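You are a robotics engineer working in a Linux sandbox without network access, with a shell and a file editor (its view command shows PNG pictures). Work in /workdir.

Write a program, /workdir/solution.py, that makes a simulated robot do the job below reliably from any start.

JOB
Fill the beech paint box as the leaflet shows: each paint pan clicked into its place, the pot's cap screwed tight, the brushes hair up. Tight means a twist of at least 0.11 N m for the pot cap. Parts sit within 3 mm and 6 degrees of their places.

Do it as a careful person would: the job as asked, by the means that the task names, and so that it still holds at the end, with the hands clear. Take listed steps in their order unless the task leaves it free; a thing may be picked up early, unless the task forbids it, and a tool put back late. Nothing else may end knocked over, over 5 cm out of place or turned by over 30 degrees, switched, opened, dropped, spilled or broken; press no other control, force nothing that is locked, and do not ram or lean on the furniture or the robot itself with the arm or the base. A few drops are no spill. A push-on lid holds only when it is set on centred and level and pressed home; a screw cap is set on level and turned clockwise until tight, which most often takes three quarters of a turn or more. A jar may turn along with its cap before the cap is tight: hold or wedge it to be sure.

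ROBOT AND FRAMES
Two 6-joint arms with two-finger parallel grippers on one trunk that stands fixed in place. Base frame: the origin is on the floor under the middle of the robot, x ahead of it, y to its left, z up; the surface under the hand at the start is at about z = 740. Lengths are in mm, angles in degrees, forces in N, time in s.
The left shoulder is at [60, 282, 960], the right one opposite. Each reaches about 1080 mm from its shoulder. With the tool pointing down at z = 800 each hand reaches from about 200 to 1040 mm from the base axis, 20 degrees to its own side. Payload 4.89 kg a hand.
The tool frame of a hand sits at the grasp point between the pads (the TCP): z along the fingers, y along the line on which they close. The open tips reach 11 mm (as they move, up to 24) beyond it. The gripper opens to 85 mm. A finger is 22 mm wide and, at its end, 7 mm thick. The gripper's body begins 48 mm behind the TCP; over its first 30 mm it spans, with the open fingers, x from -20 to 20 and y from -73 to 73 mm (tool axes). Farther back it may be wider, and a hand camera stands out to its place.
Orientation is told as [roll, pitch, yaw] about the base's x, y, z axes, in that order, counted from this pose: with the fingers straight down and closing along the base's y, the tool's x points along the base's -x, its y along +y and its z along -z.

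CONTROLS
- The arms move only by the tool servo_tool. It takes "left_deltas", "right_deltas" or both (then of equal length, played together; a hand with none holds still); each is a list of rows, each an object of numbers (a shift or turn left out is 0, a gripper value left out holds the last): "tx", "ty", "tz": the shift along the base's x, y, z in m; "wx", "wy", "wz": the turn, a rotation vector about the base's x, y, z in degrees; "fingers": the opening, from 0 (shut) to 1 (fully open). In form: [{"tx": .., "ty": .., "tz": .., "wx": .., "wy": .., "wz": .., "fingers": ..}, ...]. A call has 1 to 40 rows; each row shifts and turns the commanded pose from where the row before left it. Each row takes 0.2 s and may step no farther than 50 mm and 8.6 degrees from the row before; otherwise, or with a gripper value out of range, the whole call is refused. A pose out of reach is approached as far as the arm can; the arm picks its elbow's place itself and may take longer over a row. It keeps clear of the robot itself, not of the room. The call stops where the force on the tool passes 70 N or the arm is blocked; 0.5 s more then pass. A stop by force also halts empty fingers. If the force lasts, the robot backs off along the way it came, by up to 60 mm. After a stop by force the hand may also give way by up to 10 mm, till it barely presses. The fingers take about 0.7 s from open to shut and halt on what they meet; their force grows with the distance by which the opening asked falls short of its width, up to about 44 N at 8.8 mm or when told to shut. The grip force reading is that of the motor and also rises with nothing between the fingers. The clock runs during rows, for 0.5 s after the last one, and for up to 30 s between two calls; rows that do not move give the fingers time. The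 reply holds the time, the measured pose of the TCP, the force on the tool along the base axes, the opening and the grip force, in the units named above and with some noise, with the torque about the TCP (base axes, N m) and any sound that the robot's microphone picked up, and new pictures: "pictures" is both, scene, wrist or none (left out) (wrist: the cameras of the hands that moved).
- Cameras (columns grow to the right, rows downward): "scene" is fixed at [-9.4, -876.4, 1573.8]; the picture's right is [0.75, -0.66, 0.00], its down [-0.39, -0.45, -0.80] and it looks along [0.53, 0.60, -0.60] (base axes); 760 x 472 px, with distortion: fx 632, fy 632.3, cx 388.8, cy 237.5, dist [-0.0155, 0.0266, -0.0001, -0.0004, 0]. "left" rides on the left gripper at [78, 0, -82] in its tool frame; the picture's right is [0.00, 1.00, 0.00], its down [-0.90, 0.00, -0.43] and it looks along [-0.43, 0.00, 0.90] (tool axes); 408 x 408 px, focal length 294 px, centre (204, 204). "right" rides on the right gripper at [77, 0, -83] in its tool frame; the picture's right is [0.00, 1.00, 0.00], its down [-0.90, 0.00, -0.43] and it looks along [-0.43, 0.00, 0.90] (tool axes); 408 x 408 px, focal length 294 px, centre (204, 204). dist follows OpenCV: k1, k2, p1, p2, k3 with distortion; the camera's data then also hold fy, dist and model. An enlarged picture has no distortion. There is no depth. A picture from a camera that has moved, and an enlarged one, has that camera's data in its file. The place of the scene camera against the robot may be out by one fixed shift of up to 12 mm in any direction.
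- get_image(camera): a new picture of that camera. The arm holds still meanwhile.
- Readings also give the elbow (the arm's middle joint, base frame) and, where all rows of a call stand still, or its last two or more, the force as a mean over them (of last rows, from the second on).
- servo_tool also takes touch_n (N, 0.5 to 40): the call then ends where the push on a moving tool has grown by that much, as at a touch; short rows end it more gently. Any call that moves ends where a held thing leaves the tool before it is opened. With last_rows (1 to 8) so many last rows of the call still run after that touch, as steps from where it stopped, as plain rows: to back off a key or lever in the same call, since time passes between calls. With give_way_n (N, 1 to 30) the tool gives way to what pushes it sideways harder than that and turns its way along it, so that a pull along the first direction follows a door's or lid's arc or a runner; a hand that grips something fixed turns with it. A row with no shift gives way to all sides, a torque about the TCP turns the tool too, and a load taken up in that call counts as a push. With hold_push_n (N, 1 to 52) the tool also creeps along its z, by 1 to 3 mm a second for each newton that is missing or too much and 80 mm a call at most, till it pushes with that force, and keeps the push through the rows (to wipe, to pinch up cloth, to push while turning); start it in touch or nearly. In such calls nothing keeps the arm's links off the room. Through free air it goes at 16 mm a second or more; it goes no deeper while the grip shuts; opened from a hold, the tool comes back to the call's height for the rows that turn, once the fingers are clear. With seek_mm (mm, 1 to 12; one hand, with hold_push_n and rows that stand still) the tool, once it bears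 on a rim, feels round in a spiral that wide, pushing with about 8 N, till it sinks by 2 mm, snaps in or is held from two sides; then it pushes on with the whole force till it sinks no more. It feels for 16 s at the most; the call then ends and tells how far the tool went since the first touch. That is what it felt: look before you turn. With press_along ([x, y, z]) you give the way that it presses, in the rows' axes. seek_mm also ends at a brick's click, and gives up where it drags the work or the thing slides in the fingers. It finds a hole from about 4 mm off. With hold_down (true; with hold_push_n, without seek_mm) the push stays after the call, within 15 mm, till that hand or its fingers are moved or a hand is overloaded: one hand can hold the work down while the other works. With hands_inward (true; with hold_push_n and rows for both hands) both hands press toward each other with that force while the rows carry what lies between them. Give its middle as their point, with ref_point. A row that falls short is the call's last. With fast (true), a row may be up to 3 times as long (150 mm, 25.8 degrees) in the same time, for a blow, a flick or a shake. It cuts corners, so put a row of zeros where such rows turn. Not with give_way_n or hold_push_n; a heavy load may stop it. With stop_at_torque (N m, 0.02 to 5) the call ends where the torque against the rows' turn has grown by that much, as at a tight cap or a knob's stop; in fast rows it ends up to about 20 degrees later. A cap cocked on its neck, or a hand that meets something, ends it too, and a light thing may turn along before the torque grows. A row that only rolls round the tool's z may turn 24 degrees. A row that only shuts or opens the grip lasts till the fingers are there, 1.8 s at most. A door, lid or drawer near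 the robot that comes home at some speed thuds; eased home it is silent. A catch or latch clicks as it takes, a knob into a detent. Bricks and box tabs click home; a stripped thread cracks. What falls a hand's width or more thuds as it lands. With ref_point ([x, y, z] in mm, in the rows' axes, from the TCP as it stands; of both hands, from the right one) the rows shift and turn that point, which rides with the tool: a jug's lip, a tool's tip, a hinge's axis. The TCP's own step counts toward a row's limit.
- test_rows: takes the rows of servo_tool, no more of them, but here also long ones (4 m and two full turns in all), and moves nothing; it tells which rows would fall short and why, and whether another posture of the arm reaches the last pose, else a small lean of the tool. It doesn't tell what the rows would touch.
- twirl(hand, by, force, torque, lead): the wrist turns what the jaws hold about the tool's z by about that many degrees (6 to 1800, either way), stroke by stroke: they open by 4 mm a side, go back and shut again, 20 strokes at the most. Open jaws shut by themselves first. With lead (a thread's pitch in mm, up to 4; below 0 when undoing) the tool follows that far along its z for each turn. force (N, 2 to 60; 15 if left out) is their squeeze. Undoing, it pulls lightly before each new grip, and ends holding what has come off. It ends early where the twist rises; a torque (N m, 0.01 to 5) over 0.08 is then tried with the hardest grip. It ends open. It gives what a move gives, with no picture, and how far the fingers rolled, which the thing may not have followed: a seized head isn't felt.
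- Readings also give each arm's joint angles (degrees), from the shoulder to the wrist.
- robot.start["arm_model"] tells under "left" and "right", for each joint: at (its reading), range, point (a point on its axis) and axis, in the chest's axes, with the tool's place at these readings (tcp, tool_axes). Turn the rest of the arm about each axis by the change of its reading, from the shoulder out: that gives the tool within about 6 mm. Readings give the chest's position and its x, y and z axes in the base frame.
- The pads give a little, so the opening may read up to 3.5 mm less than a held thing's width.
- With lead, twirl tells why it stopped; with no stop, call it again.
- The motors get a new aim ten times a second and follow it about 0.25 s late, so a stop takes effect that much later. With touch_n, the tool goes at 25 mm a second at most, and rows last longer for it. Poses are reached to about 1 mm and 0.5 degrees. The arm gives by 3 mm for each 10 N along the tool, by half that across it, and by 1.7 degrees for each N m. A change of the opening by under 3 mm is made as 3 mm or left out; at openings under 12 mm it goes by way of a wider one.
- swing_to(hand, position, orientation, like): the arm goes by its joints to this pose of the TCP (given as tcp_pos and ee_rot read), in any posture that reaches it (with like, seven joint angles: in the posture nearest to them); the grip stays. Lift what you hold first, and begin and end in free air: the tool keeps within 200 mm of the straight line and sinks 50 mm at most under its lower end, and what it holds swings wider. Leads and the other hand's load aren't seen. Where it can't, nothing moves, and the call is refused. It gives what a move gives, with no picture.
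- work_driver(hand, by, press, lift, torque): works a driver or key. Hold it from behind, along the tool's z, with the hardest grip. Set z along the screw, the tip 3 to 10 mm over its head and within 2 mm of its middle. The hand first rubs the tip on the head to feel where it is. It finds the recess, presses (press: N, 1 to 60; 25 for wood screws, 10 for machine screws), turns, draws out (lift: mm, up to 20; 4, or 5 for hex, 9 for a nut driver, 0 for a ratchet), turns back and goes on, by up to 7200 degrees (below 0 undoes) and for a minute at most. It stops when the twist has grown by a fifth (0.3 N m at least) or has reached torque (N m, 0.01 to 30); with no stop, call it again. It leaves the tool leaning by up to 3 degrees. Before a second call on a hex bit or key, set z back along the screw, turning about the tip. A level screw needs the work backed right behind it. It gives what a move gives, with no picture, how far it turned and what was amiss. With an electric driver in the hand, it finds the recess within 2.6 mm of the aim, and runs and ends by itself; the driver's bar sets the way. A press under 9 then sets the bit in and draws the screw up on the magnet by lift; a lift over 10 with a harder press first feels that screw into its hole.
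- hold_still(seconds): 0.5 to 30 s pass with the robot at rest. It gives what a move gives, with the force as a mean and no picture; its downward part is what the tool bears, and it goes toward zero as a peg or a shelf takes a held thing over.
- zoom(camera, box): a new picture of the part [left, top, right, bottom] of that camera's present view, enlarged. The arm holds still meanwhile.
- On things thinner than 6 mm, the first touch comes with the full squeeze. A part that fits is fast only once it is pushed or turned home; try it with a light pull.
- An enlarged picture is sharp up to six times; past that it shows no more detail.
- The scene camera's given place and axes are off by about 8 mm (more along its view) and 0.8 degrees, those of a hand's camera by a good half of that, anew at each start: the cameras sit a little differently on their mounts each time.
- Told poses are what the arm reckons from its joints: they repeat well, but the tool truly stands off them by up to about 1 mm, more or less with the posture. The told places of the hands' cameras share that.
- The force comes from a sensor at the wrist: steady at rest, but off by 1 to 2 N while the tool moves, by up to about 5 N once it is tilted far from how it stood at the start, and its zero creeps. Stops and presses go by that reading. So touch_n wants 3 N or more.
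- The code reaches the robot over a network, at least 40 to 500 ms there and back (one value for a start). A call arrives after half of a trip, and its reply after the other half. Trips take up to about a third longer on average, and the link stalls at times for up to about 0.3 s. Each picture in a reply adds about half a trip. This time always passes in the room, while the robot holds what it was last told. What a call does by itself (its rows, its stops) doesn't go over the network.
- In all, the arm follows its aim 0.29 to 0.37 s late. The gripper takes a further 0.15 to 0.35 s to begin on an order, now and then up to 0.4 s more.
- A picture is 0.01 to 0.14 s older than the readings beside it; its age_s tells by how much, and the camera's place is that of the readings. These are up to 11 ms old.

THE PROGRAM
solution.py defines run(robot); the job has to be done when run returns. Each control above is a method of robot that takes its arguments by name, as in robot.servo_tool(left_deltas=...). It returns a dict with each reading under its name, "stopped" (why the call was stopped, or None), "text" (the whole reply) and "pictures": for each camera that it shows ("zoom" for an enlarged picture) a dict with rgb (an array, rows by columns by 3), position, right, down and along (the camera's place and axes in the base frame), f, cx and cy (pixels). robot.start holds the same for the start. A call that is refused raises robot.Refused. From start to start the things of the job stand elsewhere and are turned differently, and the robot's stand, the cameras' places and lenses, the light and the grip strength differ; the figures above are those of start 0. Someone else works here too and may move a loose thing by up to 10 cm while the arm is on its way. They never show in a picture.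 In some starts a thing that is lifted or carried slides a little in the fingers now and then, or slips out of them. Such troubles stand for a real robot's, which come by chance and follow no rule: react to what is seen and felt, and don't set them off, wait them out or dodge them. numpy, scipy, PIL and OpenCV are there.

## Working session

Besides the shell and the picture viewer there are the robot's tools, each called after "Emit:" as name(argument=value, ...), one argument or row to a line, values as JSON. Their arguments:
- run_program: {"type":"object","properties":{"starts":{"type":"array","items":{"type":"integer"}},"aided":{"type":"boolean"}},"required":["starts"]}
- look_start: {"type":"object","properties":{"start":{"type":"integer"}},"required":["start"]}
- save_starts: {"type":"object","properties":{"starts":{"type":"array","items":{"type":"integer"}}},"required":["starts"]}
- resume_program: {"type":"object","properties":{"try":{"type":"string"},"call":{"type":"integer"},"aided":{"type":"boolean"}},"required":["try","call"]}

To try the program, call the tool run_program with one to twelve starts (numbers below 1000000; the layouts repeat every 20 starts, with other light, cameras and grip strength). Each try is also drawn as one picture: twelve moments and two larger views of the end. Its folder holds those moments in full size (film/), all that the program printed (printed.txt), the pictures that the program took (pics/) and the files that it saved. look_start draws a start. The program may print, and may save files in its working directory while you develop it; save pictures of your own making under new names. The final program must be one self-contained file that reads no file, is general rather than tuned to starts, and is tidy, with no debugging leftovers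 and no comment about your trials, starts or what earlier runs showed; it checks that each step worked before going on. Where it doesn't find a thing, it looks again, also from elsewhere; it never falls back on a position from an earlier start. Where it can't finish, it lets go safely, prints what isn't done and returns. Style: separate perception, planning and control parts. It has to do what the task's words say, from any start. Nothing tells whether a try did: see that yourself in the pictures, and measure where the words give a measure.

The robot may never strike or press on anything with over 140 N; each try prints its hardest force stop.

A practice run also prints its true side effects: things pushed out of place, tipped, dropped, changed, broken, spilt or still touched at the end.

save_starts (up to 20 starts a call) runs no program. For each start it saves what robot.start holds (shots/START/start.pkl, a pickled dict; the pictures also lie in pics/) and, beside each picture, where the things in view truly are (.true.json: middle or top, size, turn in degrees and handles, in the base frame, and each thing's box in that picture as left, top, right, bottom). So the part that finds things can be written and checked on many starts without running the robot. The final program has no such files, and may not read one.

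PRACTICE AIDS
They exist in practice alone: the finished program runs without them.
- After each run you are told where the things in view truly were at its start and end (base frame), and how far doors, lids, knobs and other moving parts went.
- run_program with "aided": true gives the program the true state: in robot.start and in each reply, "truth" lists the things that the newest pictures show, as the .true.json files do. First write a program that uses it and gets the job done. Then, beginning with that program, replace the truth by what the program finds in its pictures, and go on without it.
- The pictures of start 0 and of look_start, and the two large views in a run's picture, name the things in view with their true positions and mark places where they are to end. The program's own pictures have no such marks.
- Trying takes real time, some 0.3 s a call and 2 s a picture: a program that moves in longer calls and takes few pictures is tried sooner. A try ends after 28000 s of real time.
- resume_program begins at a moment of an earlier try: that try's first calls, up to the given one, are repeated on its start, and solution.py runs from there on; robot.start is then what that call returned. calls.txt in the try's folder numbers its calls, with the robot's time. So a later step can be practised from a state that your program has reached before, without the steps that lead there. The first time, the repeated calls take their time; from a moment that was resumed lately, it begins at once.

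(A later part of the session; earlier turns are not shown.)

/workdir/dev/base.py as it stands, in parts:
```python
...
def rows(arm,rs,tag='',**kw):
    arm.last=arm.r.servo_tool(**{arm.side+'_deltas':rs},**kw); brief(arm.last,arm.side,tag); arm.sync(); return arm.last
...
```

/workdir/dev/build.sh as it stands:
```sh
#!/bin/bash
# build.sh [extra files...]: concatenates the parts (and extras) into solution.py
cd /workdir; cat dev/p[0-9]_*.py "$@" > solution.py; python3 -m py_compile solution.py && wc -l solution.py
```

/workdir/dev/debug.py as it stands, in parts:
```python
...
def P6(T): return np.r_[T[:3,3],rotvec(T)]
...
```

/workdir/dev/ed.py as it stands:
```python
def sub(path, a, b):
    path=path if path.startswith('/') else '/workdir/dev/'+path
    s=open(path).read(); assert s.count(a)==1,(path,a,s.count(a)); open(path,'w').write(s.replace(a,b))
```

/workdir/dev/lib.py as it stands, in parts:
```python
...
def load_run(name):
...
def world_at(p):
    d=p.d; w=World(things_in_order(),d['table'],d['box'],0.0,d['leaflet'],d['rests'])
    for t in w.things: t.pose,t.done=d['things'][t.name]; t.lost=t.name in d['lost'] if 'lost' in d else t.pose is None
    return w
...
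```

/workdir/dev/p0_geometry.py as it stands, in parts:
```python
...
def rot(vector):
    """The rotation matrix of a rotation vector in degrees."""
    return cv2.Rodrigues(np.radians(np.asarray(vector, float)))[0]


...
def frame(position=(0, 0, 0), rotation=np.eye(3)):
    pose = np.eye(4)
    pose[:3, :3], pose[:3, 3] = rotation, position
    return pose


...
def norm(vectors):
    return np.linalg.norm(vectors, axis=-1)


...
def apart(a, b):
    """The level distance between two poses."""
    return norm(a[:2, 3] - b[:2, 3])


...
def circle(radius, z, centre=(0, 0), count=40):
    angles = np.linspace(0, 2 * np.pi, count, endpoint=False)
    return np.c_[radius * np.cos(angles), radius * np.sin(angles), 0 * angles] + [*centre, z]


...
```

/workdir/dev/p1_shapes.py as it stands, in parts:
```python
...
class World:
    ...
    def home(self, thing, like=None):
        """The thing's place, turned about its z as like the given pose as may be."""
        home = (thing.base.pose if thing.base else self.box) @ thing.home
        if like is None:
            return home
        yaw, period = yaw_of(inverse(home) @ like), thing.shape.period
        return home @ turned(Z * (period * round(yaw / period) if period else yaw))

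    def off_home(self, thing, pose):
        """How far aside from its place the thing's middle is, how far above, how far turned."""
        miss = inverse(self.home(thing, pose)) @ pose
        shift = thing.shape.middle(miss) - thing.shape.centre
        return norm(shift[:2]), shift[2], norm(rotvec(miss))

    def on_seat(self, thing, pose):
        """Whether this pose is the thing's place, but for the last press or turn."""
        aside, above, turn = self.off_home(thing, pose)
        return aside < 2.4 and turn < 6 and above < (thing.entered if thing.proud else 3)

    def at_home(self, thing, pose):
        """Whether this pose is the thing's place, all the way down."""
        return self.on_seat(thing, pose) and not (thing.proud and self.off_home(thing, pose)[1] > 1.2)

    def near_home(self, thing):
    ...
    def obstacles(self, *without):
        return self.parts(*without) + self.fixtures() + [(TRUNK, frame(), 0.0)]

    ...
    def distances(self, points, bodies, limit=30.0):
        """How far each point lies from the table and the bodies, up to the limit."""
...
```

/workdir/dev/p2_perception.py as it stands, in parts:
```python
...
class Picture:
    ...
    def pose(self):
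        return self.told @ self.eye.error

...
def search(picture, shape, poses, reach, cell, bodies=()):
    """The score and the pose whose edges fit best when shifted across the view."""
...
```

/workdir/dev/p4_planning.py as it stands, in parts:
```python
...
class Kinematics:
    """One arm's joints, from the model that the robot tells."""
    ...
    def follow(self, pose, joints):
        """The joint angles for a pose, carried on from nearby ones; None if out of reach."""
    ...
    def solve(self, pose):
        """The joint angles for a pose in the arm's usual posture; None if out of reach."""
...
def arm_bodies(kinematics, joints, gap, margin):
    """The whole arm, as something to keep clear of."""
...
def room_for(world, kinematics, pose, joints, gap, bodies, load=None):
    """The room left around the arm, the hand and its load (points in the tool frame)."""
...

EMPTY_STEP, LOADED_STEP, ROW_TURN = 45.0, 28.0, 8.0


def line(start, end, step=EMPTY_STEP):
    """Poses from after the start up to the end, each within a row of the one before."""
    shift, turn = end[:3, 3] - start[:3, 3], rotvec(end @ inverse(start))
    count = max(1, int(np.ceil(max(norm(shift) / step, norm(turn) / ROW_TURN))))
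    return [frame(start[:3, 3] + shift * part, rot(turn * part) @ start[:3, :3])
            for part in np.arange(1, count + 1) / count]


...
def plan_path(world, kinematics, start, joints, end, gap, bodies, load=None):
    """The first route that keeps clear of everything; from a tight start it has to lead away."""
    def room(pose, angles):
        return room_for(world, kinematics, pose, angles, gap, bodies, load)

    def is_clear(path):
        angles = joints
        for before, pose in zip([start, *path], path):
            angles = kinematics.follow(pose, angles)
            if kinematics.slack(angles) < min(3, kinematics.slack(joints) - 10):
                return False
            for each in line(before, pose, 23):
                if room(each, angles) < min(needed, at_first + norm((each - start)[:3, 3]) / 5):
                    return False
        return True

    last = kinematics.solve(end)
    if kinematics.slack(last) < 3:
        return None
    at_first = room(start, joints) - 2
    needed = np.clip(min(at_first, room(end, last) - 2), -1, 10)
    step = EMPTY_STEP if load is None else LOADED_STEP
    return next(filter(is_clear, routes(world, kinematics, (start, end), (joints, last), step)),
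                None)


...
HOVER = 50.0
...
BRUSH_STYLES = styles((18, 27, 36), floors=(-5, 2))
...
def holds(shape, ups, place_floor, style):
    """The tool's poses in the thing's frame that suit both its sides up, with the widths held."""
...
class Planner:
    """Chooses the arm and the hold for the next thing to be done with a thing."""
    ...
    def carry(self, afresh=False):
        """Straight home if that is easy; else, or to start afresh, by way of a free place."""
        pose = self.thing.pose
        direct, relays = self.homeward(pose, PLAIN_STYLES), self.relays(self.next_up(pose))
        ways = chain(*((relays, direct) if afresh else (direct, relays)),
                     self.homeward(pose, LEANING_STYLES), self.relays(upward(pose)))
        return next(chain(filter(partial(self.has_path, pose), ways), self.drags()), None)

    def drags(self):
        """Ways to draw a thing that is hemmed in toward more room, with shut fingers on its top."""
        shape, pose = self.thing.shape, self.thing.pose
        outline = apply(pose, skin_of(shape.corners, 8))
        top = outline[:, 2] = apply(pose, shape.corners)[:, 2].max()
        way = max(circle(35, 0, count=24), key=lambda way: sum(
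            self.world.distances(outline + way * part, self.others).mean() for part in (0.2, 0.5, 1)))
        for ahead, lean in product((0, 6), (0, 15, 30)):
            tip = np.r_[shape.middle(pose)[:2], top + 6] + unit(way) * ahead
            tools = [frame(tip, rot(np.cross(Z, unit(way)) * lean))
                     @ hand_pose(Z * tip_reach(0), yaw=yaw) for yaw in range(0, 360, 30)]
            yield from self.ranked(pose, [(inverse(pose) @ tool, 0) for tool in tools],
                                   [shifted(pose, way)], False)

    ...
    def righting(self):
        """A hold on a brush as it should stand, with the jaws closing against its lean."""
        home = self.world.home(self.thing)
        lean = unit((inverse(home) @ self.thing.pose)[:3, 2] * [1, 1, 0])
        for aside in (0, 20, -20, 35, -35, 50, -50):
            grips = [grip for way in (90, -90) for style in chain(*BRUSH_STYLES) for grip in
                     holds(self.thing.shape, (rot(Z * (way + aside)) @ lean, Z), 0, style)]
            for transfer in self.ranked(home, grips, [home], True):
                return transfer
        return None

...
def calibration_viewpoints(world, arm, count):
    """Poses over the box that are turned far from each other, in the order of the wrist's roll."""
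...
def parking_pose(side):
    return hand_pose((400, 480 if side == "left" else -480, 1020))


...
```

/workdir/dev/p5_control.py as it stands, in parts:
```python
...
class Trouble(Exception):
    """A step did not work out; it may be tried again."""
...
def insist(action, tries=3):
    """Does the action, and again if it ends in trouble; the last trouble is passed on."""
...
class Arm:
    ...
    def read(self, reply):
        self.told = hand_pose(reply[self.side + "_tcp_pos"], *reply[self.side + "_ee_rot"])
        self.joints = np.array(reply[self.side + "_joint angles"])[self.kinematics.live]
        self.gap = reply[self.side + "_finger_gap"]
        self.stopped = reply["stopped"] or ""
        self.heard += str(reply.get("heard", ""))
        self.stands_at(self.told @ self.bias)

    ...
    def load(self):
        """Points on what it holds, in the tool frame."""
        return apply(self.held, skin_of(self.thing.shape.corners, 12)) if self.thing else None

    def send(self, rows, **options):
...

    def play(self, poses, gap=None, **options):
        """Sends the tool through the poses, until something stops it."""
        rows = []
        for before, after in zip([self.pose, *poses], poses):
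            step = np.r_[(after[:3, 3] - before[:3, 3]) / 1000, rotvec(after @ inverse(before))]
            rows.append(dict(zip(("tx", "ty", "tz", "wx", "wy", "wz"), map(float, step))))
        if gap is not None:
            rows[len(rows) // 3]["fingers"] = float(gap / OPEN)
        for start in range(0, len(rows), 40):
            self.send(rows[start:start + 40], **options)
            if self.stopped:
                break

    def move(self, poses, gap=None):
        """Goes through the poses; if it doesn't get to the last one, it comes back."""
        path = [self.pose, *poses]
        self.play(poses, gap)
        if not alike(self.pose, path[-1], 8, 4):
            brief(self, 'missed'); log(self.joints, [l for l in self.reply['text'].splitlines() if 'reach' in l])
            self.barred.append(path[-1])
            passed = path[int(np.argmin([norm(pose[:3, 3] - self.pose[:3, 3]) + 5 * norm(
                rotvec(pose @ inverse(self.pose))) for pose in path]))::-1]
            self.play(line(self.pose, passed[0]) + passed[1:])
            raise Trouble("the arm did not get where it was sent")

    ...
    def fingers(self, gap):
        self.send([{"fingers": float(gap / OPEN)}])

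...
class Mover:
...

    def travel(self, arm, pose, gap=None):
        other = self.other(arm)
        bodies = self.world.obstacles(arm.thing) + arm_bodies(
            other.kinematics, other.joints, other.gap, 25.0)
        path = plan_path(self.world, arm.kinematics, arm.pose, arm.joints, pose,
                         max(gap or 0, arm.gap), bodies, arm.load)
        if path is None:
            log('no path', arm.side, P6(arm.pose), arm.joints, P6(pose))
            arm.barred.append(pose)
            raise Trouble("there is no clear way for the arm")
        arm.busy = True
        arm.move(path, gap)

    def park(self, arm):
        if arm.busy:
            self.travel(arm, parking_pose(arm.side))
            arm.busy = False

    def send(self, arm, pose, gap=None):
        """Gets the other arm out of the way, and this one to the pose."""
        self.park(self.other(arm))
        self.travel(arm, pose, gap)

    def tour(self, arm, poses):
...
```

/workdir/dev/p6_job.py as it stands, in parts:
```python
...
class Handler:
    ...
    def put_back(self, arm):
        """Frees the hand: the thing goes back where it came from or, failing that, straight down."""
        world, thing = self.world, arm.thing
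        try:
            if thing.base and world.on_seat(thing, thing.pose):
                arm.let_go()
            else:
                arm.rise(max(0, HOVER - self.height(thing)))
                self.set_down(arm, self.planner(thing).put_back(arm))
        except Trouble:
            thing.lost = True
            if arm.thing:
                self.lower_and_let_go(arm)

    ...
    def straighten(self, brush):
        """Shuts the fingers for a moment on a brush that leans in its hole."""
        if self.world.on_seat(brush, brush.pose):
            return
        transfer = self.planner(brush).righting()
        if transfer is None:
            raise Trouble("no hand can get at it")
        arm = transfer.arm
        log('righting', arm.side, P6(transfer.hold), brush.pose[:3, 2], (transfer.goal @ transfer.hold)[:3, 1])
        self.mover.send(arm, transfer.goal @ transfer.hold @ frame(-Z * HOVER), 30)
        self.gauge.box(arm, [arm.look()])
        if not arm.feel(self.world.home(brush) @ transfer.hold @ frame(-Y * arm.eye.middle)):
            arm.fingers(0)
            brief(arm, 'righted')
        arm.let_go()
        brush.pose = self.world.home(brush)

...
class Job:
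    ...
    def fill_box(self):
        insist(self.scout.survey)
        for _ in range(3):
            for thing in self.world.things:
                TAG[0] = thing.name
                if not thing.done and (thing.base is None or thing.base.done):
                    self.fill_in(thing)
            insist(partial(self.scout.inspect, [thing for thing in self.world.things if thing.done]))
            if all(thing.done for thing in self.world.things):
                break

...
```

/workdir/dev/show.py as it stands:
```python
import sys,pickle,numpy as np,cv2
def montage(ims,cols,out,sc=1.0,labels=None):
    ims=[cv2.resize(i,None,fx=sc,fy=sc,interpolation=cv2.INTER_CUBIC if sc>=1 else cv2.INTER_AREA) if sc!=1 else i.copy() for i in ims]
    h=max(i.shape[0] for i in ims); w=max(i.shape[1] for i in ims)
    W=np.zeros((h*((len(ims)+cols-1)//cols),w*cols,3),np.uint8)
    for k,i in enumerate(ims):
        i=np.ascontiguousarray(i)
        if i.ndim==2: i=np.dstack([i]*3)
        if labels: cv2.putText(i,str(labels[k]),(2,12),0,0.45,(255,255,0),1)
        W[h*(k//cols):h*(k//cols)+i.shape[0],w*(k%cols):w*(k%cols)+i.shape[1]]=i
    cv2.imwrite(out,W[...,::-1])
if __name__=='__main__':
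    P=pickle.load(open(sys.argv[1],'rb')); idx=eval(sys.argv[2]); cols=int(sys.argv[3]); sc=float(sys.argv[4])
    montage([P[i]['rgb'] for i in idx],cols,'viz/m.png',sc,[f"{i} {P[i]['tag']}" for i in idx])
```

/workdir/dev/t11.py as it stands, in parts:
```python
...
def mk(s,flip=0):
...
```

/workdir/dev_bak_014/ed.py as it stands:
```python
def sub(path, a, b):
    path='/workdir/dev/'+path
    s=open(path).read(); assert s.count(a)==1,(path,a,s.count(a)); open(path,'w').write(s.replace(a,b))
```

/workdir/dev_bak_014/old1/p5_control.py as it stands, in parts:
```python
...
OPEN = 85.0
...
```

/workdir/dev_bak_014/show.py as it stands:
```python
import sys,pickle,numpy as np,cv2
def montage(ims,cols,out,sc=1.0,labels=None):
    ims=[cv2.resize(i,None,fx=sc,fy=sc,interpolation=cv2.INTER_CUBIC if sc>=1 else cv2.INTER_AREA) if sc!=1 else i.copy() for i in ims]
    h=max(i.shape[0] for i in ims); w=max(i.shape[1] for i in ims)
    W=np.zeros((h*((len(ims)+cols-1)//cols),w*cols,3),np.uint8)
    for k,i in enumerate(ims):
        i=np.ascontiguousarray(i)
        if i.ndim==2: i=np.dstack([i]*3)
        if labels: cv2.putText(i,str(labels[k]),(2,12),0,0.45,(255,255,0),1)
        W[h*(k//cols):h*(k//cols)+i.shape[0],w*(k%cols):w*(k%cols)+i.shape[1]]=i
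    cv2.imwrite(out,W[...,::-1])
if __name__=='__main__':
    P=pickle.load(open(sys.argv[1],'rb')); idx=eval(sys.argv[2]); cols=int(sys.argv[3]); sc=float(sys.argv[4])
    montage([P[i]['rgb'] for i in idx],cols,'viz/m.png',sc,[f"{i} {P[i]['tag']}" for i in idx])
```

```bash
cd /workdir; cat > dev/t71.py <<'E'
exec(open('/workdir/dev/lib.py').read())
import os
for r in sorted(glob.glob('/workdir/runs/02[1-4]_*')):
    n=os.path.basename(r)
    try: D,P=load_run(n)
    except Exception as e: print(n,'no data'); continue
    last={}; out=[]
    for i,d in enumerate(D['pics']):
        for t in d['truth'] or []:
            c=np.array(t['centre'])
            if 'paint box' in t['name'] or 'rest' in t['name'] or 'leaflet' in t['name']:
                if t['name'] in last and norm(c-last[t['name']][1])>2.5:
                    out.append(f"   {t['name']} p{last[t['name']][0]}->p{i} [{d['tag']}] by {c-last[t['name']][1]} held={d['thing']}")
                last[t['name']]=(i,c)
    print(n,len(D['pics'])); print('\n'.join(out)) if out else None
    del D,P
E
python3 dev/t71.py
```

```text
021_start4 597
   beech paint box p511->p512 [cap] by [2. 2. 0.] held=None
021_start5 690
   beech paint box p537->p538 [red brush] by [-5.  6.  0.] held=None
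   beech paint box p544->p545 [red brush] by [0. 4. 0.] held=None
   beech paint box p561->p562 [red brush] by [-8.  9.  0.] held=None
   beech paint box p603->p604 [red brush] by [-5.  3.  0.] held=None
   beech paint box p640->p641 [red brush] by [-1.  8.  0.] held=None
021_start6 1261
   beech paint box p71->p72 [yellow pan] by [ 60. -11.   0.] held=None
022_start11 688
   beech paint box p22->p23 [] by [48. -6.  0.] held=None
022_start16 293
   beech paint box p226->p227 [cap] by [1. 3. 0.] held=None
022_start17 726
022_start18 297
022_start19 273
022_start7 270
022_start8 270
022_start9 267
023_start11 no data
023_start17 272
023_start18 308
   beech paint box p39->p40 [] by [12. 49.  0.] held=None
023_start20 237
023_start21 246
023_start22 256
023_start23 263
023_start24 298
023_start25 263
023_start26 no data
023_start30 no data
023_start33 no data
024_start11 267
024_start26 283
   beech paint box p217->p218 [red brush] by [-39.  19.   0.] held=None
024_start27 246
024_start28 277
024_start29 303
   beech paint box p39->p40 [] by [-87.  -9.   0.] held=None
024_start30 262
024_start32 365
   beech paint box p39->p40 [] by [-16.  93.   0.] held=None
024_start33 258
024_start34 273
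024_start35 258
```

```bash
cd /workdir; cat > dev/t72.py <<'E'
exec(open('/workdir/dev/lib.py').read())
for n,i in (('023_start18',39),('024_start29',39),('024_start32',39),('022_start11',22),('021_start6',71)):
    D,P=load_run(n)
    C=pickle.load(open(f'/workdir/runs/{n}/check.pkl','rb')); c=list(C.values())[0]
    a,b=D['pics'][i],D['pics'][i+1]
    K=Kinematics.__new__(Kinematics); K.__dict__.update(c['arms'][a['side']=='right']['kin'])
    w=world_at(P[i+1])
    print(n,a['side'],b['side'],a['gap'],b['gap'],[[ (t['centre'],t.get('turn'),t.get('yaw')) for t in d['truth'] if 'paint box' in t['name']] for d in (a,b)])
    if a['side']!=b['side']: continue
    j=K.solve(a['tcp']); path=plan_path(w,K,a['tcp'],j,b['tcp'],85,w.obstacles())
    rooms=[]
    for q in path:
        j=K.follow(q,j); rooms.append(round(min(room_for(w,K,q,j,g,w.obstacles()) for g in (0,20,40,60,85))))
    print('   ',rooms)
E
python3 dev/t72.py; grep -n "p53[5-9]\]\|p54[3-6]\]\|p56[0-2]\]" runs/021_start5/log.txt | cut -c1-220
```

```text
023_start18 left left 85.2 0.0 [[([636.0, 30.0, 763.0], None, -90.0)], [([648.0, 79.0, 763.0], None, -90.0)]]
    [30, 30, 30, 30, 30, 30, 30, 30, 30]
024_start29 left left 85.2 0.0 [[([668.0, 107.0, 763.0], None, -18.0)], [([581.0, 98.0, 763.0], None, -18.0)]]
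    [30, 30, 30, 30, 30, 30, 30]
024_start32 left left 85.0 0.0 [[([444.0, 8.0, 763.0], None, -7.0)], [([428.0, 101.0, 763.0], None, -5.0)]]
    [30, 30, 30, 30, 30]
022_start11 right right 85.2 0.0 [[([603.0, 132.0, 763.0], None, -84.0)], [([651.0, 126.0, 763.0], None, -84.0)]]
    [30, 30, 30, 30, 30, 30]
021_start6 right right 84.8 41.1 [[([429.0, 57.0, 763.0], None, 179.0)], [([489.0, 46.0, 763.0], None, 178.0)]]
    [30, 30, 30, 30, 30, 30, 30]
855:[2231s p537]   judge red brush 219 support [0.71 0.77 0.82] length 812 [496.92 -27.43 764.56] up [ 1.    0.02 -0.01]
856:[2231s p537]   judge red brush 224 support [0.72 0.78 0.82] length 812 [496.93 -27.44 764.56] up [ 1.    0.02 -0.01]
857:[2231s p537] locate red brush evidence 224 [496.93 -27.44 764.56] up [ 1.    0.02 -0.01]
858:[2231s p537]    true [497.0, -27.0, 764.0] tilt 90 in box [ -5. -16.  24.] 
859:[2231s p537]    true [497.0, -27.0, 764.0] tilt 90 in box [ -5. -16.  24.] 
860:[2231s p537] plan red brush right False [ 34.25   0.    65.5  -40.12 -83.36  40.12] 0 [479.43   2.87 764.56]
861:[2245s p538] lying red brush 0.69 [ 0.33 -0.55  0.12 -0.08 -0.05  0.01]
862:[2248s p538] drag from [498.4, -27.0, 795.1] [0.3, 0.2, 59.9] F [-0.5, -0.1, 1.2] M [-0.01, 0.0, 0.02] gap 0.0 28.5 | stopped in row 13 (right hand): the force on the tool changed by as mu 
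863:[2251s p538] drag to [480.7, 3.3, 792.6] [0.2, 0.2, 59.9] F [1.9, -2.1, 3.8] M [-0.08, 0.02, 0.03] gap 0.0 28.5 |  
864:[2252s p538] find red brush [479.43   2.87 757.9 ] 105
877:[2281s p544]   judge red brush 182 support [0.64 0.69 0.82] length 824 [490.36 -18.02 763.61] up [ 1.    0.04 -0.02]
878:[2281s p544]   judge red brush 245 support [0.74 0.79 0.86] length 825 [490.05 -18.11 764.2 ] up [ 0.86  0.52 -0.01]
879:[2281s p544] locate red brush evidence 245 [490.05 -18.11 764.2 ] up [ 0.86  0.52 -0.01]
880:[2281s p544]    true [491.0, -18.0, 764.0] tilt 90 in box [-15. -18.  24.] 
881:[2281s p544]    true [491.0, -18.0, 764.0] tilt 90 in box [-15. -18.  24.] 
882:[2281s p544] plan red brush right False [  34.25   -0.     65.5  -104.56  -37.31  104.56] 0 [480.99  15.69 764.2 ]
883:[2295s p545] lying red brush 0.66 [ 0.14 -0.46  0.29 -0.17 -0.01  0.  ]
884:[2299s p545] drag from [489.6, -17.5, 792.2] [0.0, 0.3, -29.8] F [-0.4, 0.2, 1.1] M [-0.01, -0.04, 0.01] gap 0.0 29.7 | stopped in row 14 (right hand): the force on the tool changed by as mu 
885:[2301s p545] drag to [479.5, 15.6, 792.7] [-0.2, 0.2, -29.8] F [-1.1, -5.0, 4.6] M [-0.06, 0.07, 0.0] gap 0.0 30.2 |  
886:[2302s p545] find red brush [480.99  15.69 757.9 ] 105
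928:[2400s p561] view_box 0.87 [-11.82   1.13  -0.91   0.6    0.27  -1.  ]
929:[2400s p561] plan red brush right False [ 34.25   0.    65.5  -84.42 -58.06  84.42] 0 [465.81  34.51 764.15]
930:[2415s p562] lying red brush 0.7 [ 0.19 -0.5   0.51 -0.32 -0.02  0.  ]
931:[2418s p562] drag from [482.9, 4.0, 792.9] [0.0, 0.2, -0.2] F [-0.4, 0.0, 0.3] M [-0.03, 0.0, 0.01] gap 0.0 30.9 | stopped in row 13 (right hand): the force on the tool changed by as mu 
932:[2421s p562] drag to [465.4, 34.1, 792.3] [0.0, 0.1, -0.2] F [2.6, -1.8, 2.8] M [-0.02, -0.02, 0.01] gap 0.0 31.3 |  
933:[2422s p562] find red brush [465.81  34.51 757.9 ] 105
```

```bash
cd /workdir; cp -r dev dev_bak_024 2>/dev/null; cat dev/ed.py; cat > dev/e.py <<'E'
exec(open('/workdir/dev/ed.py').read())
sub('p4_planning.py','''    """The first route that keeps clear of everything; from a tight start it has to lead away."""
    def room(pose, angles):
        return room_for(world, kinematics, pose, angles, gap, bodies, load)

''','''    """The first route that keeps clear of everything; only near a tight end may it come closer."""
    def room(pose, angles):
        return room_for(world, kinematics, pose, angles, gap, bodies, load)

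    def needed(pose):
        return min(CLEARANCE, at_first + apart(pose, start) / 5, at_last + apart(pose, end) / 5)

''')
sub('p4_planning.py','''            for each in line(before, pose, 23):
                if room(each, angles) < min(needed, at_first + norm((each - start)[:3, 3]) / 5):
                    return False
''','''            if any(room(each, angles) < needed(each) for each in line(before, pose, 23)):
                return False
''')
sub('p4_planning.py','''    at_first = room(start, joints) - 2
    needed = np.clip(min(at_first, room(end, last) - 2), -1, 10)
''','''    at_first, at_last = room(start, joints) - 2, max(-1, room(end, last) - 2)
''')
sub('p4_planning.py','''EMPTY_STEP, LOADED_STEP, ROW_TURN = 45.0, 28.0, 8.0
''','''EMPTY_STEP, LOADED_STEP, ROW_TURN = 45.0, 28.0, 8.0
CLEARANCE = 12.0
''')
sub('p4_planning.py','''        """A hold on a brush as it should stand, with the jaws closing against its lean."""''',
'''        """A wide hold on a brush as it should stand, with the jaws closing against its lean."""''')
sub('p4_planning.py','''            grips = [grip for way in (90, -90) for style in chain(*BRUSH_STYLES) for grip in
                     holds(self.thing.shape, (rot(Z * (way + aside)) @ lean, Z), 0, style)]
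''','''            ups = [rot(Z * (way + aside)) @ lean for way in (90, -90)]
            grips = [(hold, width + 10) for up, style in product(ups, chain(*BRUSH_STYLES))
                     for hold, width in holds(self.thing.shape, (up, Z), 0, style)]
''')
sub('p6_job.py','''transfer.goal @ transfer.hold @ frame(-Z * HOVER), 30)''','''transfer.goal @ transfer.hold @ frame(-Z * HOVER), transfer.opening)''')
sub('p5_control.py','''    def play(self, poses, gap=None, **options):''','''    def play(self, poses, **options):''')
sub('p5_control.py','''        if gap is not None:
            rows[len(rows) // 3]["fingers"] = float(gap / OPEN)
''','')
sub('p5_control.py','''    def move(self, poses, gap=None):''','''    def move(self, poses):''')
sub('p5_control.py','''        self.play(poses, gap)
''','''        self.play(poses)
''')
sub('p5_control.py','''    def travel(self, arm, pose, gap=None):
        other = self.other(arm)
        bodies = self.world.obstacles(arm.thing) + arm_bodies(
            other.kinematics, other.joints, other.gap, 25.0)
        path = plan_path(self.world, arm.kinematics, arm.pose, arm.joints, pose,
                         max(gap or 0, arm.gap), bodies, arm.load)
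''','''    def travel(self, arm, pose):
        other = self.other(arm)
        bodies = self.world.obstacles(arm.thing) + arm_bodies(
            other.kinematics, other.joints, other.gap, 25.0)
        path = plan_path(self.world, arm.kinematics, arm.pose, arm.joints, pose, arm.gap,
                         bodies, arm.load)
''')
sub('p5_control.py','''        arm.move(path, gap)
''','''        arm.move(path)

    def set_fingers(self, arm, gap):
        """Takes the empty fingers to that gap; False if they have no room for that here."""
        if gap is None or abs(gap - arm.gap) < 1.5:
            return True
        room = min(room_for(self.world, arm.kinematics, arm.pose, arm.joints, each,
                            self.world.obstacles()) for each in np.linspace(arm.gap, gap, 7))
        if room > 0:
            arm.fingers(gap)
        return room > 0
''')
sub('p5_control.py','''        """Gets the other arm out of the way, and this one to the pose."""
        self.park(self.other(arm))
        self.travel(arm, pose, gap)
''','''        """Gets the other arm out of the way, and this one to the pose with that gap."""
        self.park(self.other(arm))
        ready = self.set_fingers(arm, gap)
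        self.travel(arm, pose)
        if not (ready or self.set_fingers(arm, gap)):
            raise Trouble("the fingers have no room")
''')
E
python3 dev/e.py; grep -n "\.move(\|\.play(\|\.send(\|travel(" dev/p*.py; cat dev/t11.py
```

```text
def sub(path, a, b):
    path=path if path.startswith('/') else '/workdir/dev/'+path
    s=open(path).read(); assert s.count(a)==1,(path,a,s.count(a)); open(path,'w').write(s.replace(a,b))
dev/p5_control.py:92:            self.send(rows[start:start + 40], **options)
dev/p5_control.py:99:        self.play(poses)
dev/p5_control.py:105:            self.play(line(self.pose, passed[0]) + passed[1:])
dev/p5_control.py:109:        self.move(line(self.pose, pose, LOADED_STEP))
dev/p5_control.py:116:        self.play(line(self.pose, pose, step), touch_n=force)
dev/p5_control.py:124:        self.send([{}] * 3, hold_push_n=8, seek_mm=2, press_along=[0, 0, -1])
dev/p5_control.py:128:        self.send([{}] * 8, hold_push_n=force)
dev/p5_control.py:130:        self.send([{"tz": 0.04}])
dev/p5_control.py:133:        self.send([{"fingers": float(gap / OPEN)}])
dev/p5_control.py:170:    def travel(self, arm, pose):
dev/p5_control.py:181:        arm.move(path)
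dev/p5_control.py:195:            self.travel(arm, parking_pose(arm.side))
dev/p5_control.py:202:        self.travel(arm, pose)
dev/p5_control.py:210:                self.send(arm, pose, OPEN)
dev/p5_control.py:313:        self.mover.send(arm, min(options, key=first)[1], 0)
dev/p6_job.py:147:            self.mover.send(transfer.arm, shifted(expected @ transfer.hold, Z * HOVER),
dev/p6_job.py:159:        arm.play(line(arm.pose, shifted(arm.pose, way), 4), hold_push_n=3)
dev/p6_job.py:191:        self.mover.send(arm, shifted(pose @ inverse(arm.held), Z * HOVER))
dev/p6_job.py:224:            arm.move(line(arm.pose, above, LOADED_STEP) + [above] + line(above, pose, 3))
dev/p6_job.py:253:        self.mover.send(arm, shifted(goal @ inverse(arm.held), Z * HOVER))
dev/p6_job.py:275:        self.mover.send(arm, transfer.goal @ transfer.hold @ frame(-Z * HOVER), transfer.opening)
dev/p6_job.py:312:        arm.play(poses, hold_push_n=push, stop_at_torque=torque)
dev/p6_job.py:322:        arm.move(free_roll(self.world, arm, cap, 8))
exec(open('dev/lib.py').read())
class A:
    def __init__(s,st,side):
        s.side=side; s.kinematics=Kinematics(st,side); s.joints=s.kinematics.solve(parking_pose(side)); s.busy=False; s.eye=Eye(told_mount(st,side)); s.pose=parking_pose(side); s.barred=[]; s.wide=Picture(st['pictures'][side],s.eye,85)
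LF={0:(892.,-30.,-1.),1:(832.,-178.,-1.),2:(756.,-30.,2.),3:(732.,26.,-2.5),4:(752.,-18.,-1.),5:(756.,-34.,0.5),6:(748.,138.,0.5),7:(748.,110.,2.),8:(748.,-178.,0.5),9:(848.,90.,0.5),10:(824.,86.,-8.5),11:(752,170,.5),12:(808.,74.,0.5),13:(852.,-98.,0.5),14:(896.,42.,0.5),15:(892.,-62.,2.),16:(812.,146.,0.5),17:(752.,-46.,0.5),18:(808.,18.,-1.),19:(860.,86.,0.5)}
def mk(s,flip=0):
    st=load_start(s); tr=truths(s); arms=[A(st,'left'),A(st,'right')]
    for a,b in (arms,arms[::-1]): a.neighbour=parked_bodies(b); a.eye.doubt=1.5
    w=World(things_in_order()); b=tr['beech paint box']; w.box=level([*b['centre'][:2],740],b['yaw']); w.leaflet=level([*LF[s][:2],740],LF[s][2])
    for t in w.things:
        n={'eraser':'block eraser','dish':'mixing dish','pot':'square water pot','cap':'pot cap'}.get(t.name,t.name.replace(' pan',' paint pan').replace(' brush',' paintbrush'))
        if n not in tr: continue
        d=tr[n]
        if 'brush' in n:
            yaw=(d['yaw']+90)%180-90-90+180*flip
            t.pose=t.shape.settled(t.shape.resting(-X,[*d['centre'][:2],751.5],yaw))
            w.brush_rests[n]=level([*t.pose[:2,3],740],yaw)
        else: t.pose=level([*d['centre'][:2],740],d['yaw'])
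    return w,arms
def solve(w,arms,t):
    out=[]
    for k in range(5):
        t0=time.time(); m=Planner(w,arms,t).carry(); t1=time.time()
        if m is None: out.append(f'{t.name}:NONE t{t1-t0:.1f}'); break
        a=m.arm; p0=shifted(t.pose@m.hold,Z*HOVER); p1=shifted(m.goal@m.hold,Z*HOVER)
        pa=plan_path(w,a.kinematics,a.pose,a.joints,p0,m.opening,w.obstacles())
        out.append(f"{t.name.split()[0]}:{a.side[0]}{'' if m.home else '*'} w{m.width:.0f} l{angle_between(p0[:3,2],-Z):.0f}/{angle_between(p1[:3,2],-Z):.0f} v{Planner(w,arms,t).box_in_view(a,m.goal@m.hold,m.width):.0f} p{pa and len(pa)} t{t1-t0:.1f}")
        for o in arms:
            o.busy=o is a; o.pose=shifted(p1,Z*30) if o is a else parking_pose(o.side); o.joints=o.kinematics.solve(o.pose)
        t.pose=m.goal
        if m.home: t.done=True; break
    return out
if __name__=='__main__':
  for s in eval(sys.argv[1]):
    for flip in (0,1):
        w,arms=mk(s,flip); out=[]
        for t in w.things:
            if t.base and t.base.pose is None: t.base.pose=w.home(t.base)
            if t.pose is None or (flip and not t.shape.slender): t.pose=w.home(t); t.done=True; continue
            o=solve(w,arms,t)
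            if t.shape.slender or len(o)>1 or ' l0/0' not in o[0] or 'w42' in o[0] or 'w19' in o[0] or re.search(r' v[12]?\d\d ',o[0]): out+=o
        print(s,flip,' | '.join(out))
```

```bash
cd /workdir; nproc; (python3 dev/t11.py "range(0,10)" > /tmp/a.txt 2>&1 &  python3 dev/t11.py "range(10,20)" > /tmp/b.txt 2>&1; wait); cat /tmp/a.txt /tmp/b.txt | grep -c . ; cat /tmp/a.txt /tmp/b.txt | grep -i "none\|error" | cut -c1-400; cat /tmp/a.txt | cut -c1-300 | head -8
```

```text
2
40
0 0 red:l* w19 l0/0 v86 p12 t1.2 | red:l w30 l0/0 v958 p12 t0.2 | red:r w9 l27/63 v486 p23 t0.3 | green:r w9 l27/63 v665 p20 t0.6
0 1 red:r w9 l27/63 v486 p12 t0.4 | green:r w9 l27/63 v274 p14 t0.5
1 0 pink:l* w19 l9/9 v188 p9 t1.0 | pink:l w30 l0/0 v833 p12 t0.2 | red:r w9 l27/63 v200 p5 t0.3 | green:r w9 l27/63 v446 p21 t0.2
1 1 red:r w9 l27/63 v270 p10 t0.6 | green:r w9 l27/63 v446 p19 t0.3
2 0 brown:l w30 l9/9 v967 p22 t0.5 | red:r w9 l27/63 v551 p11 t0.2 | green:r w9 l27/63 v774 p26 t0.3
2 1 red:r w9 l27/63 v551 p12 t0.4 | green:r w9 l27/63 v774 p12 t0.4
3 0 red:r w9 l27/63 v201 p4 t2.9 | green:r w9 l27/63 v194 p22 t0.2
3 1 red:l w9 l27/63 v1010 p16 t0.5 | green:l w9 l18/72 v70 p28 t0.5
```

```bash
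cd /workdir; cat > dev/t73.py <<'E'
exec(open('dev/t11.py').read().split("if __name__")[0])
# after each brush is let go: can the hand open and reach the viewpoints and the parking place?
for s in eval(sys.argv[1]):
    for flip in (0,1):
        w,arms=mk(s,flip); out=[]
        for t in w.things:
            if t.base and t.base.pose is None: t.base.pose=w.home(t.base)
            if t.pose is None or not t.shape.slender: t.pose=w.home(t); t.done=True; continue
            for k in range(4):
                m=Planner(w,arms,t).carry(); t.pose=m.goal; a=m.arm
                for o in arms: o.busy=o is a
                if m.home: break
            a.pose=m.goal@m.hold@frame(-Z*HOVER); a.joints=a.kinematics.solve(a.pose); a.gap=17.5
            room=min(room_for(w,a.kinematics,a.pose,a.joints,g,w.obstacles()) for g in np.linspace(17.5,85,7))
            gap=85 if room>0 else 17.5; res=[]
            for v in calibration_viewpoints(w,a,3)+[parking_pose(a.side)]:
                p=plan_path(w,a.kinematics,a.pose,a.joints,v,gap,w.obstacles()+a.neighbour)
                res.append(p and len(p))
                if p: a.pose=v; a.joints=a.kinematics.solve(v); gap=85
            out.append(f'{t.name[:3]} room {room:.0f} {res}')
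        print(s,flip,' | '.join(out),flush=True)
E
(python3 dev/t73.py "range(0,10)" > /tmp/a.txt 2>&1 &  python3 dev/t73.py "range(10,20)" > /tmp/b.txt 2>&1; wait); cat /tmp/a.txt /tmp/b.txt
```

```text
0 0 red room 30 [28, 17, 14, 17] | gre room 30 [4, 27, 10, 14]
0 1 red room 30 [28, 17, 14, 17] | gre room 30 [6, 17, 13, 19]
1 0 red room 30 [5, 11, 15, 11] | gre room 19 [29, 14, 14, 11]
1 1 red room 20 [29, 14, 14, 11] | gre room 19 [29, 14, 14, 11]
2 0 red room 30 [30, 15, 17, 19] | gre room 9 [27, 12, 12, 11]
2 1 red room 30 [30, 15, 17, 19] | gre room 9 [27, 12, 12, 11]
3 0 red room 23 [29, 23, 13, 19] | gre room 26 [6, 11, 14, 12]
3 1 red room 23 [29, 23, 13, 19] | gre room 23 [5, 14, 14, 11]
4 0 red room 30 [14, 14, 20, 17] | gre room 30 [12, 11, 17, 17]
4 1 red room 30 [14, 14, 20, 17] | gre room 30 [12, 11, 17, 17]
5 0 red room 12 [22, 17, 15, 17] | gre room -4 [26, 17, 15, 17]
5 1 red room 12 [22, 17, 15, 17] | gre room 30 [25, 20, 12, 17]
6 0 red room 30 [23, 17, 16, 19] | gre room -5 [9, 17, 9, 10]
6 1 red room 30 [23, 17, 16, 19] | gre room 30 [15, 9, 20, 15]
7 0 red room 30 [10, 11, 17, 17] | gre room 30 [22, 20, 13, 19]
7 1 red room 30 [20, 17, 14, 15] | gre room 30 [18, 17, 15, 18]
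8 0 red room 30 [5, 9, 15, 14] | gre room -1 [27, 17, 15, 18]
8 1 red room -2 [23, 17, 15, 18] | gre room -1 [27, 17, 15, 18]
9 0 red room 30 [5, 16, 12, 13] | gre room 30 [32, 16, 12, 13]
9 1 red room 30 [17, 14, 21, 21] | gre room -3 [22, 20, 16, 16]
10 0 red room 30 [4, 23, 13, 19] | gre room 30 [31, 15, 14, 16]
10 1 red room 10 [28, 22, 13, 19] | gre room 30 [31, 15, 14, 16]
11 0 red room 30 [30, 27, 13, 19] | gre room 12 [4, 14, 16, 18]
11 1 red room 30 [30, 27, 13, 19] | gre room 12 [4, 14, 16, 18]
12 0 red room 30 [15, 14, 22, 19] | gre room 30 [12, 14, 17, 15]
12 1 red room 30 [17, 14, 22, 19] | gre room 30 [12, 14, 17, 15]
13 0 red room 30 [4, 11, 17, 12] | gre room 21 [28, 27, 13, 19]
13 1 red room 28 [28, 23, 13, 19] | gre room 21 [28, 27, 13, 19]
14 0 red room 30 [5, 27, 10, 15] | gre room 30 [29, 12, 14, 12]
14 1 red room 30 [29, 23, 13, 19] | gre room 30 [29, 12, 14, 17]
15 0 red room 30 [5, 27, 10, 13] | gre room 25 [29, 14, 14, 11]
15 1 red room 24 [30, 14, 14, 11] | gre room 25 [29, 14, 14, 11]
16 0 red room 30 [32, 16, 14, 13] | gre room -1 [30, 22, 16, 19]
16 1 red room 30 [28, 23, 13, 19] | gre room 30 [4, 11, 19, 18]
17 0 red room 30 [4, 11, 15, 14] | gre room 26 [20, 17, 13, 12]
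17 1 red room 30 [26, 24, 11, 15] | gre room 30 [29, 21, 12, 15]
18 0 red room 30 [6, 10, 21, 14] | gre room 26 [6, 28, 10, 19]
18 1 red room 30 [29, 23, 13, 19] | gre room 22 [5, 14, 14, 12]
19 0 red room 30 [24, 23, 10, 17] | gre room 30 [24, 20, 13, 19]
19 1 red room 30 [24, 20, 12, 18] | gre room 30 [28, 20, 12, 18]
```

```bash
cd /workdir; cat > dev/e.py <<'E'
exec(open('/workdir/dev/ed.py').read())
sub('p5_control.py','''        if room > 0:
            arm.fingers(gap)
        return room > 0
''','''        if room < 3:
            return False
        arm.fingers(gap)
        return True
''')
E
python3 dev/e.py
cat > dev/t74.py <<'E'
exec(open('/workdir/dev/lib.py').read())
import os
def tn(n): return {'eraser':'block eraser','dish':'mixing dish','pot':'square water pot','cap':'pot cap'}.get(n,n.replace(' pan',' paint pan').replace(' brush',' paintbrush'))
for r in sorted(glob.glob(f'/workdir/runs/{sys.argv[1]}_*')):
    n=os.path.basename(r)
    try: D,P=load_run(n)
    except Exception as e: print(n,'no data'); continue
    last={}; out=[]; box=np.zeros(3)
    for i,d in enumerate(D['pics']):
        for t in d['truth'] or []:
            c=np.array(t['centre']); nm=t['name']
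            if nm in last and norm(c-last[nm][1])>1.9:
                tags={tn(D['pics'][k]['tag']) for k in range(last[nm][0],i+1)}
                if nm not in tags: out.append(f"   {nm} p{last[nm][0]}->p{i} [{d['tag']}] by {c-last[nm][1]}")
            last[nm]=(i,c)
    print(n,len(D['pics'])); print('\n'.join(out[:8]),len(out)) if out else None
    del D,P
E
python3 dev/t74.py 024; python3 dev/t74.py 023
```

```text
024_start11 267
024_start26 283
   beech paint box p217->p218 [red brush] by [-39.  19.   0.]
   mixing dish p217->p218 [red brush] by [-38.  21.   0.]
   square water pot p217->p218 [red brush] by [-40.  22.   0.]
   block eraser p217->p218 [red brush] by [-41.  18.   0.]
   yellow paint pan p217->p218 [red brush] by [-40.  15.   0.]
   orange paint pan p217->p218 [red brush] by [-39.  16.   0.]
   red paint pan p217->p218 [red brush] by [-39.  16.   0.]
   pink paint pan p217->p218 [red brush] by [-39.  18.   0.] 14
024_start27 246
024_start28 277
024_start29 303
   beech paint box p39->p40 [] by [-87.  -9.   0.] 1
024_start30 262
024_start32 365
   beech paint box p39->p40 [] by [-16.  93.   0.] 1
024_start33 258
024_start34 273
024_start35 258
023_start11 no data
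023_start17 272
023_start18 308
   beech paint box p39->p40 [] by [12. 49.  0.]
   square water pot p266->p267 [cap] by [-2.  1.  0.] 2
023_start20 237
023_start21 246
   orange paint pan p204->p205 [cap] by [-1.  2.  0.]
   red paint pan p204->p205 [cap] by [0. 2. 0.]
   blue paint pan p204->p205 [cap] by [0. 2. 0.]
   beige paint pan p204->p205 [cap] by [0. 2. 0.] 4
023_start22 256
023_start23 263
023_start24 298
023_start25 263
023_start26 no data
023_start30 no data
023_start33 no data
```

```bash
cd /workdir; cat > dev/e.py <<'E'
exec(open('/workdir/dev/ed.py').read())
sub('p1_shapes.py','''        return self.on_seat(thing, pose) and not (thing.proud and self.off_home(thing, pose)[1] > 1.2)
''','''        stands_proud = thing.proud and self.off_home(thing, pose)[1] > 1.2
        return self.on_seat(thing, pose) and not stands_proud
''')
sub('p4_planning.py','''        """Ways to draw a thing that is hemmed in toward more room, with shut fingers on its top."""''',
'''        """Ways to draw a hemmed-in thing toward more room, with shut fingers on its top."""''')
sub('p4_planning.py','''        way = max(circle(35, 0, count=24), key=lambda way: sum(
            self.world.distances(outline + way * part, self.others).mean() for part in (0.2, 0.5, 1)))
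''','''        way = max(circle(35, 0, count=24), key=lambda way: sum(
            self.world.distances(outline + way * part, self.others).mean()
            for part in (0.2, 0.5, 1)))
''')
sub('p6_job.py','''        """Frees the hand: the thing goes back where it came from or, failing that, straight down."""''',
'''        """Frees the hand: the thing goes back where it came from or else straight down."""''')
sub('p6_job.py','''        self.mover.send(arm, transfer.goal @ transfer.hold @ frame(-Z * HOVER), transfer.opening)
''','''        self.mover.send(arm, transfer.goal @ transfer.hold @ frame(-Z * HOVER), transfer.opening)
''')
sub('p6_job.py','''        insist(self.scout.survey)
        for _ in range(3):
            for thing in self.world.things:
''','''        things = self.world.things
        insist(self.scout.survey)
        for _ in range(3):
            for thing in things:
''')
sub('p6_job.py','''            insist(partial(self.scout.inspect, [thing for thing in self.world.things if thing.done]))
            if all(thing.done for thing in self.world.things):
''','''            insist(partial(self.scout.inspect, [thing for thing in things if thing.done]))
            if all(thing.done for thing in things):
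''')
E
python3 dev/e.py
cat > dev/clean.py <<'E'
import glob,re,ast,sys
src=''.join(open(f).read() for f in sorted(glob.glob('/workdir/dev/p[0-9]_*.py')))
dev=re.compile(r'^\s*(if evidence > 0 and par == 0.5: log\(|log\(|brief\(|TAG\[0\])')
src=''.join(l for l in src.splitlines(True) if not dev.match(l))
out=sys.argv[1]; open(out,'w').write(src)
tree=ast.parse(src); lines=src.splitlines(); print(len(lines),'lines')
for i,l in enumerate(lines,1):
    if len(l)>100 or l!=l.rstrip() or re.search(r'\b(P6|TAG|brief|truth)\b|[^.]\blog\(',l): print('LINE',i,l)
used={}
for n in ast.walk(tree):
    k=n.id if isinstance(n,ast.Name) and isinstance(n.ctx,ast.Load) else n.attr if isinstance(n,ast.Attribute) and isinstance(n.ctx,ast.Load) else None
    if k: used[k]=used.get(k,0)+1
for n in ast.walk(tree):
    if isinstance(n,(ast.Import,ast.ImportFrom)): names=[a.asname or a.name for a in n.names]
    elif isinstance(n,(ast.FunctionDef,ast.ClassDef)): names=[n.name]
    elif isinstance(n,ast.Name) and isinstance(n.ctx,ast.Store): names=[n.id]
    elif isinstance(n,ast.Attribute) and isinstance(n.ctx,ast.Store): names=[n.attr]
    else: continue
    for k in names:
        if k not in used and k not in('_','__init__','run'): print('UNUSED',n.lineno,k)
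import builtins
top={n.id for s in tree.body for n in ast.walk(s) if isinstance(n,ast.Name) and isinstance(n.ctx,ast.Store) and not isinstance(s,(ast.FunctionDef,ast.ClassDef))}
top|={s.name for s in tree.body if isinstance(s,(ast.FunctionDef,ast.ClassDef))}|{a.asname or a.name for s in tree.body if isinstance(s,(ast.Import,ast.ImportFrom)) for a in s.names}|set(dir(builtins))
funcs=[s for s in tree.body if isinstance(s,ast.FunctionDef)]+[f for c in tree.body if isinstance(c,ast.ClassDef) for f in c.body if isinstance(f,ast.FunctionDef)]
for f in funcs:
    st={n.id for n in ast.walk(f) if isinstance(n,ast.Name) and isinstance(n.ctx,ast.Store)}|{n.arg for n in ast.walk(f) if isinstance(n,ast.arg)}|{n.name for n in ast.walk(f) if isinstance(n,(ast.FunctionDef,ast.ExceptHandler)) and n is not f and n.name}
    ld={n.id for n in ast.walk(f) if isinstance(n,ast.Name) and isinstance(n.ctx,ast.Load)}
    for k in st-ld-{'_','self'}: print('LOCAL UNUSED',f.name,k)
    for k in ld-st-top: print('UNDEFINED',f.name,k)
E
python3 dev/clean.py /tmp/clean.py; dev/build.sh dev/debug.py
```

```text
2466 lines
2579 solution.py
```

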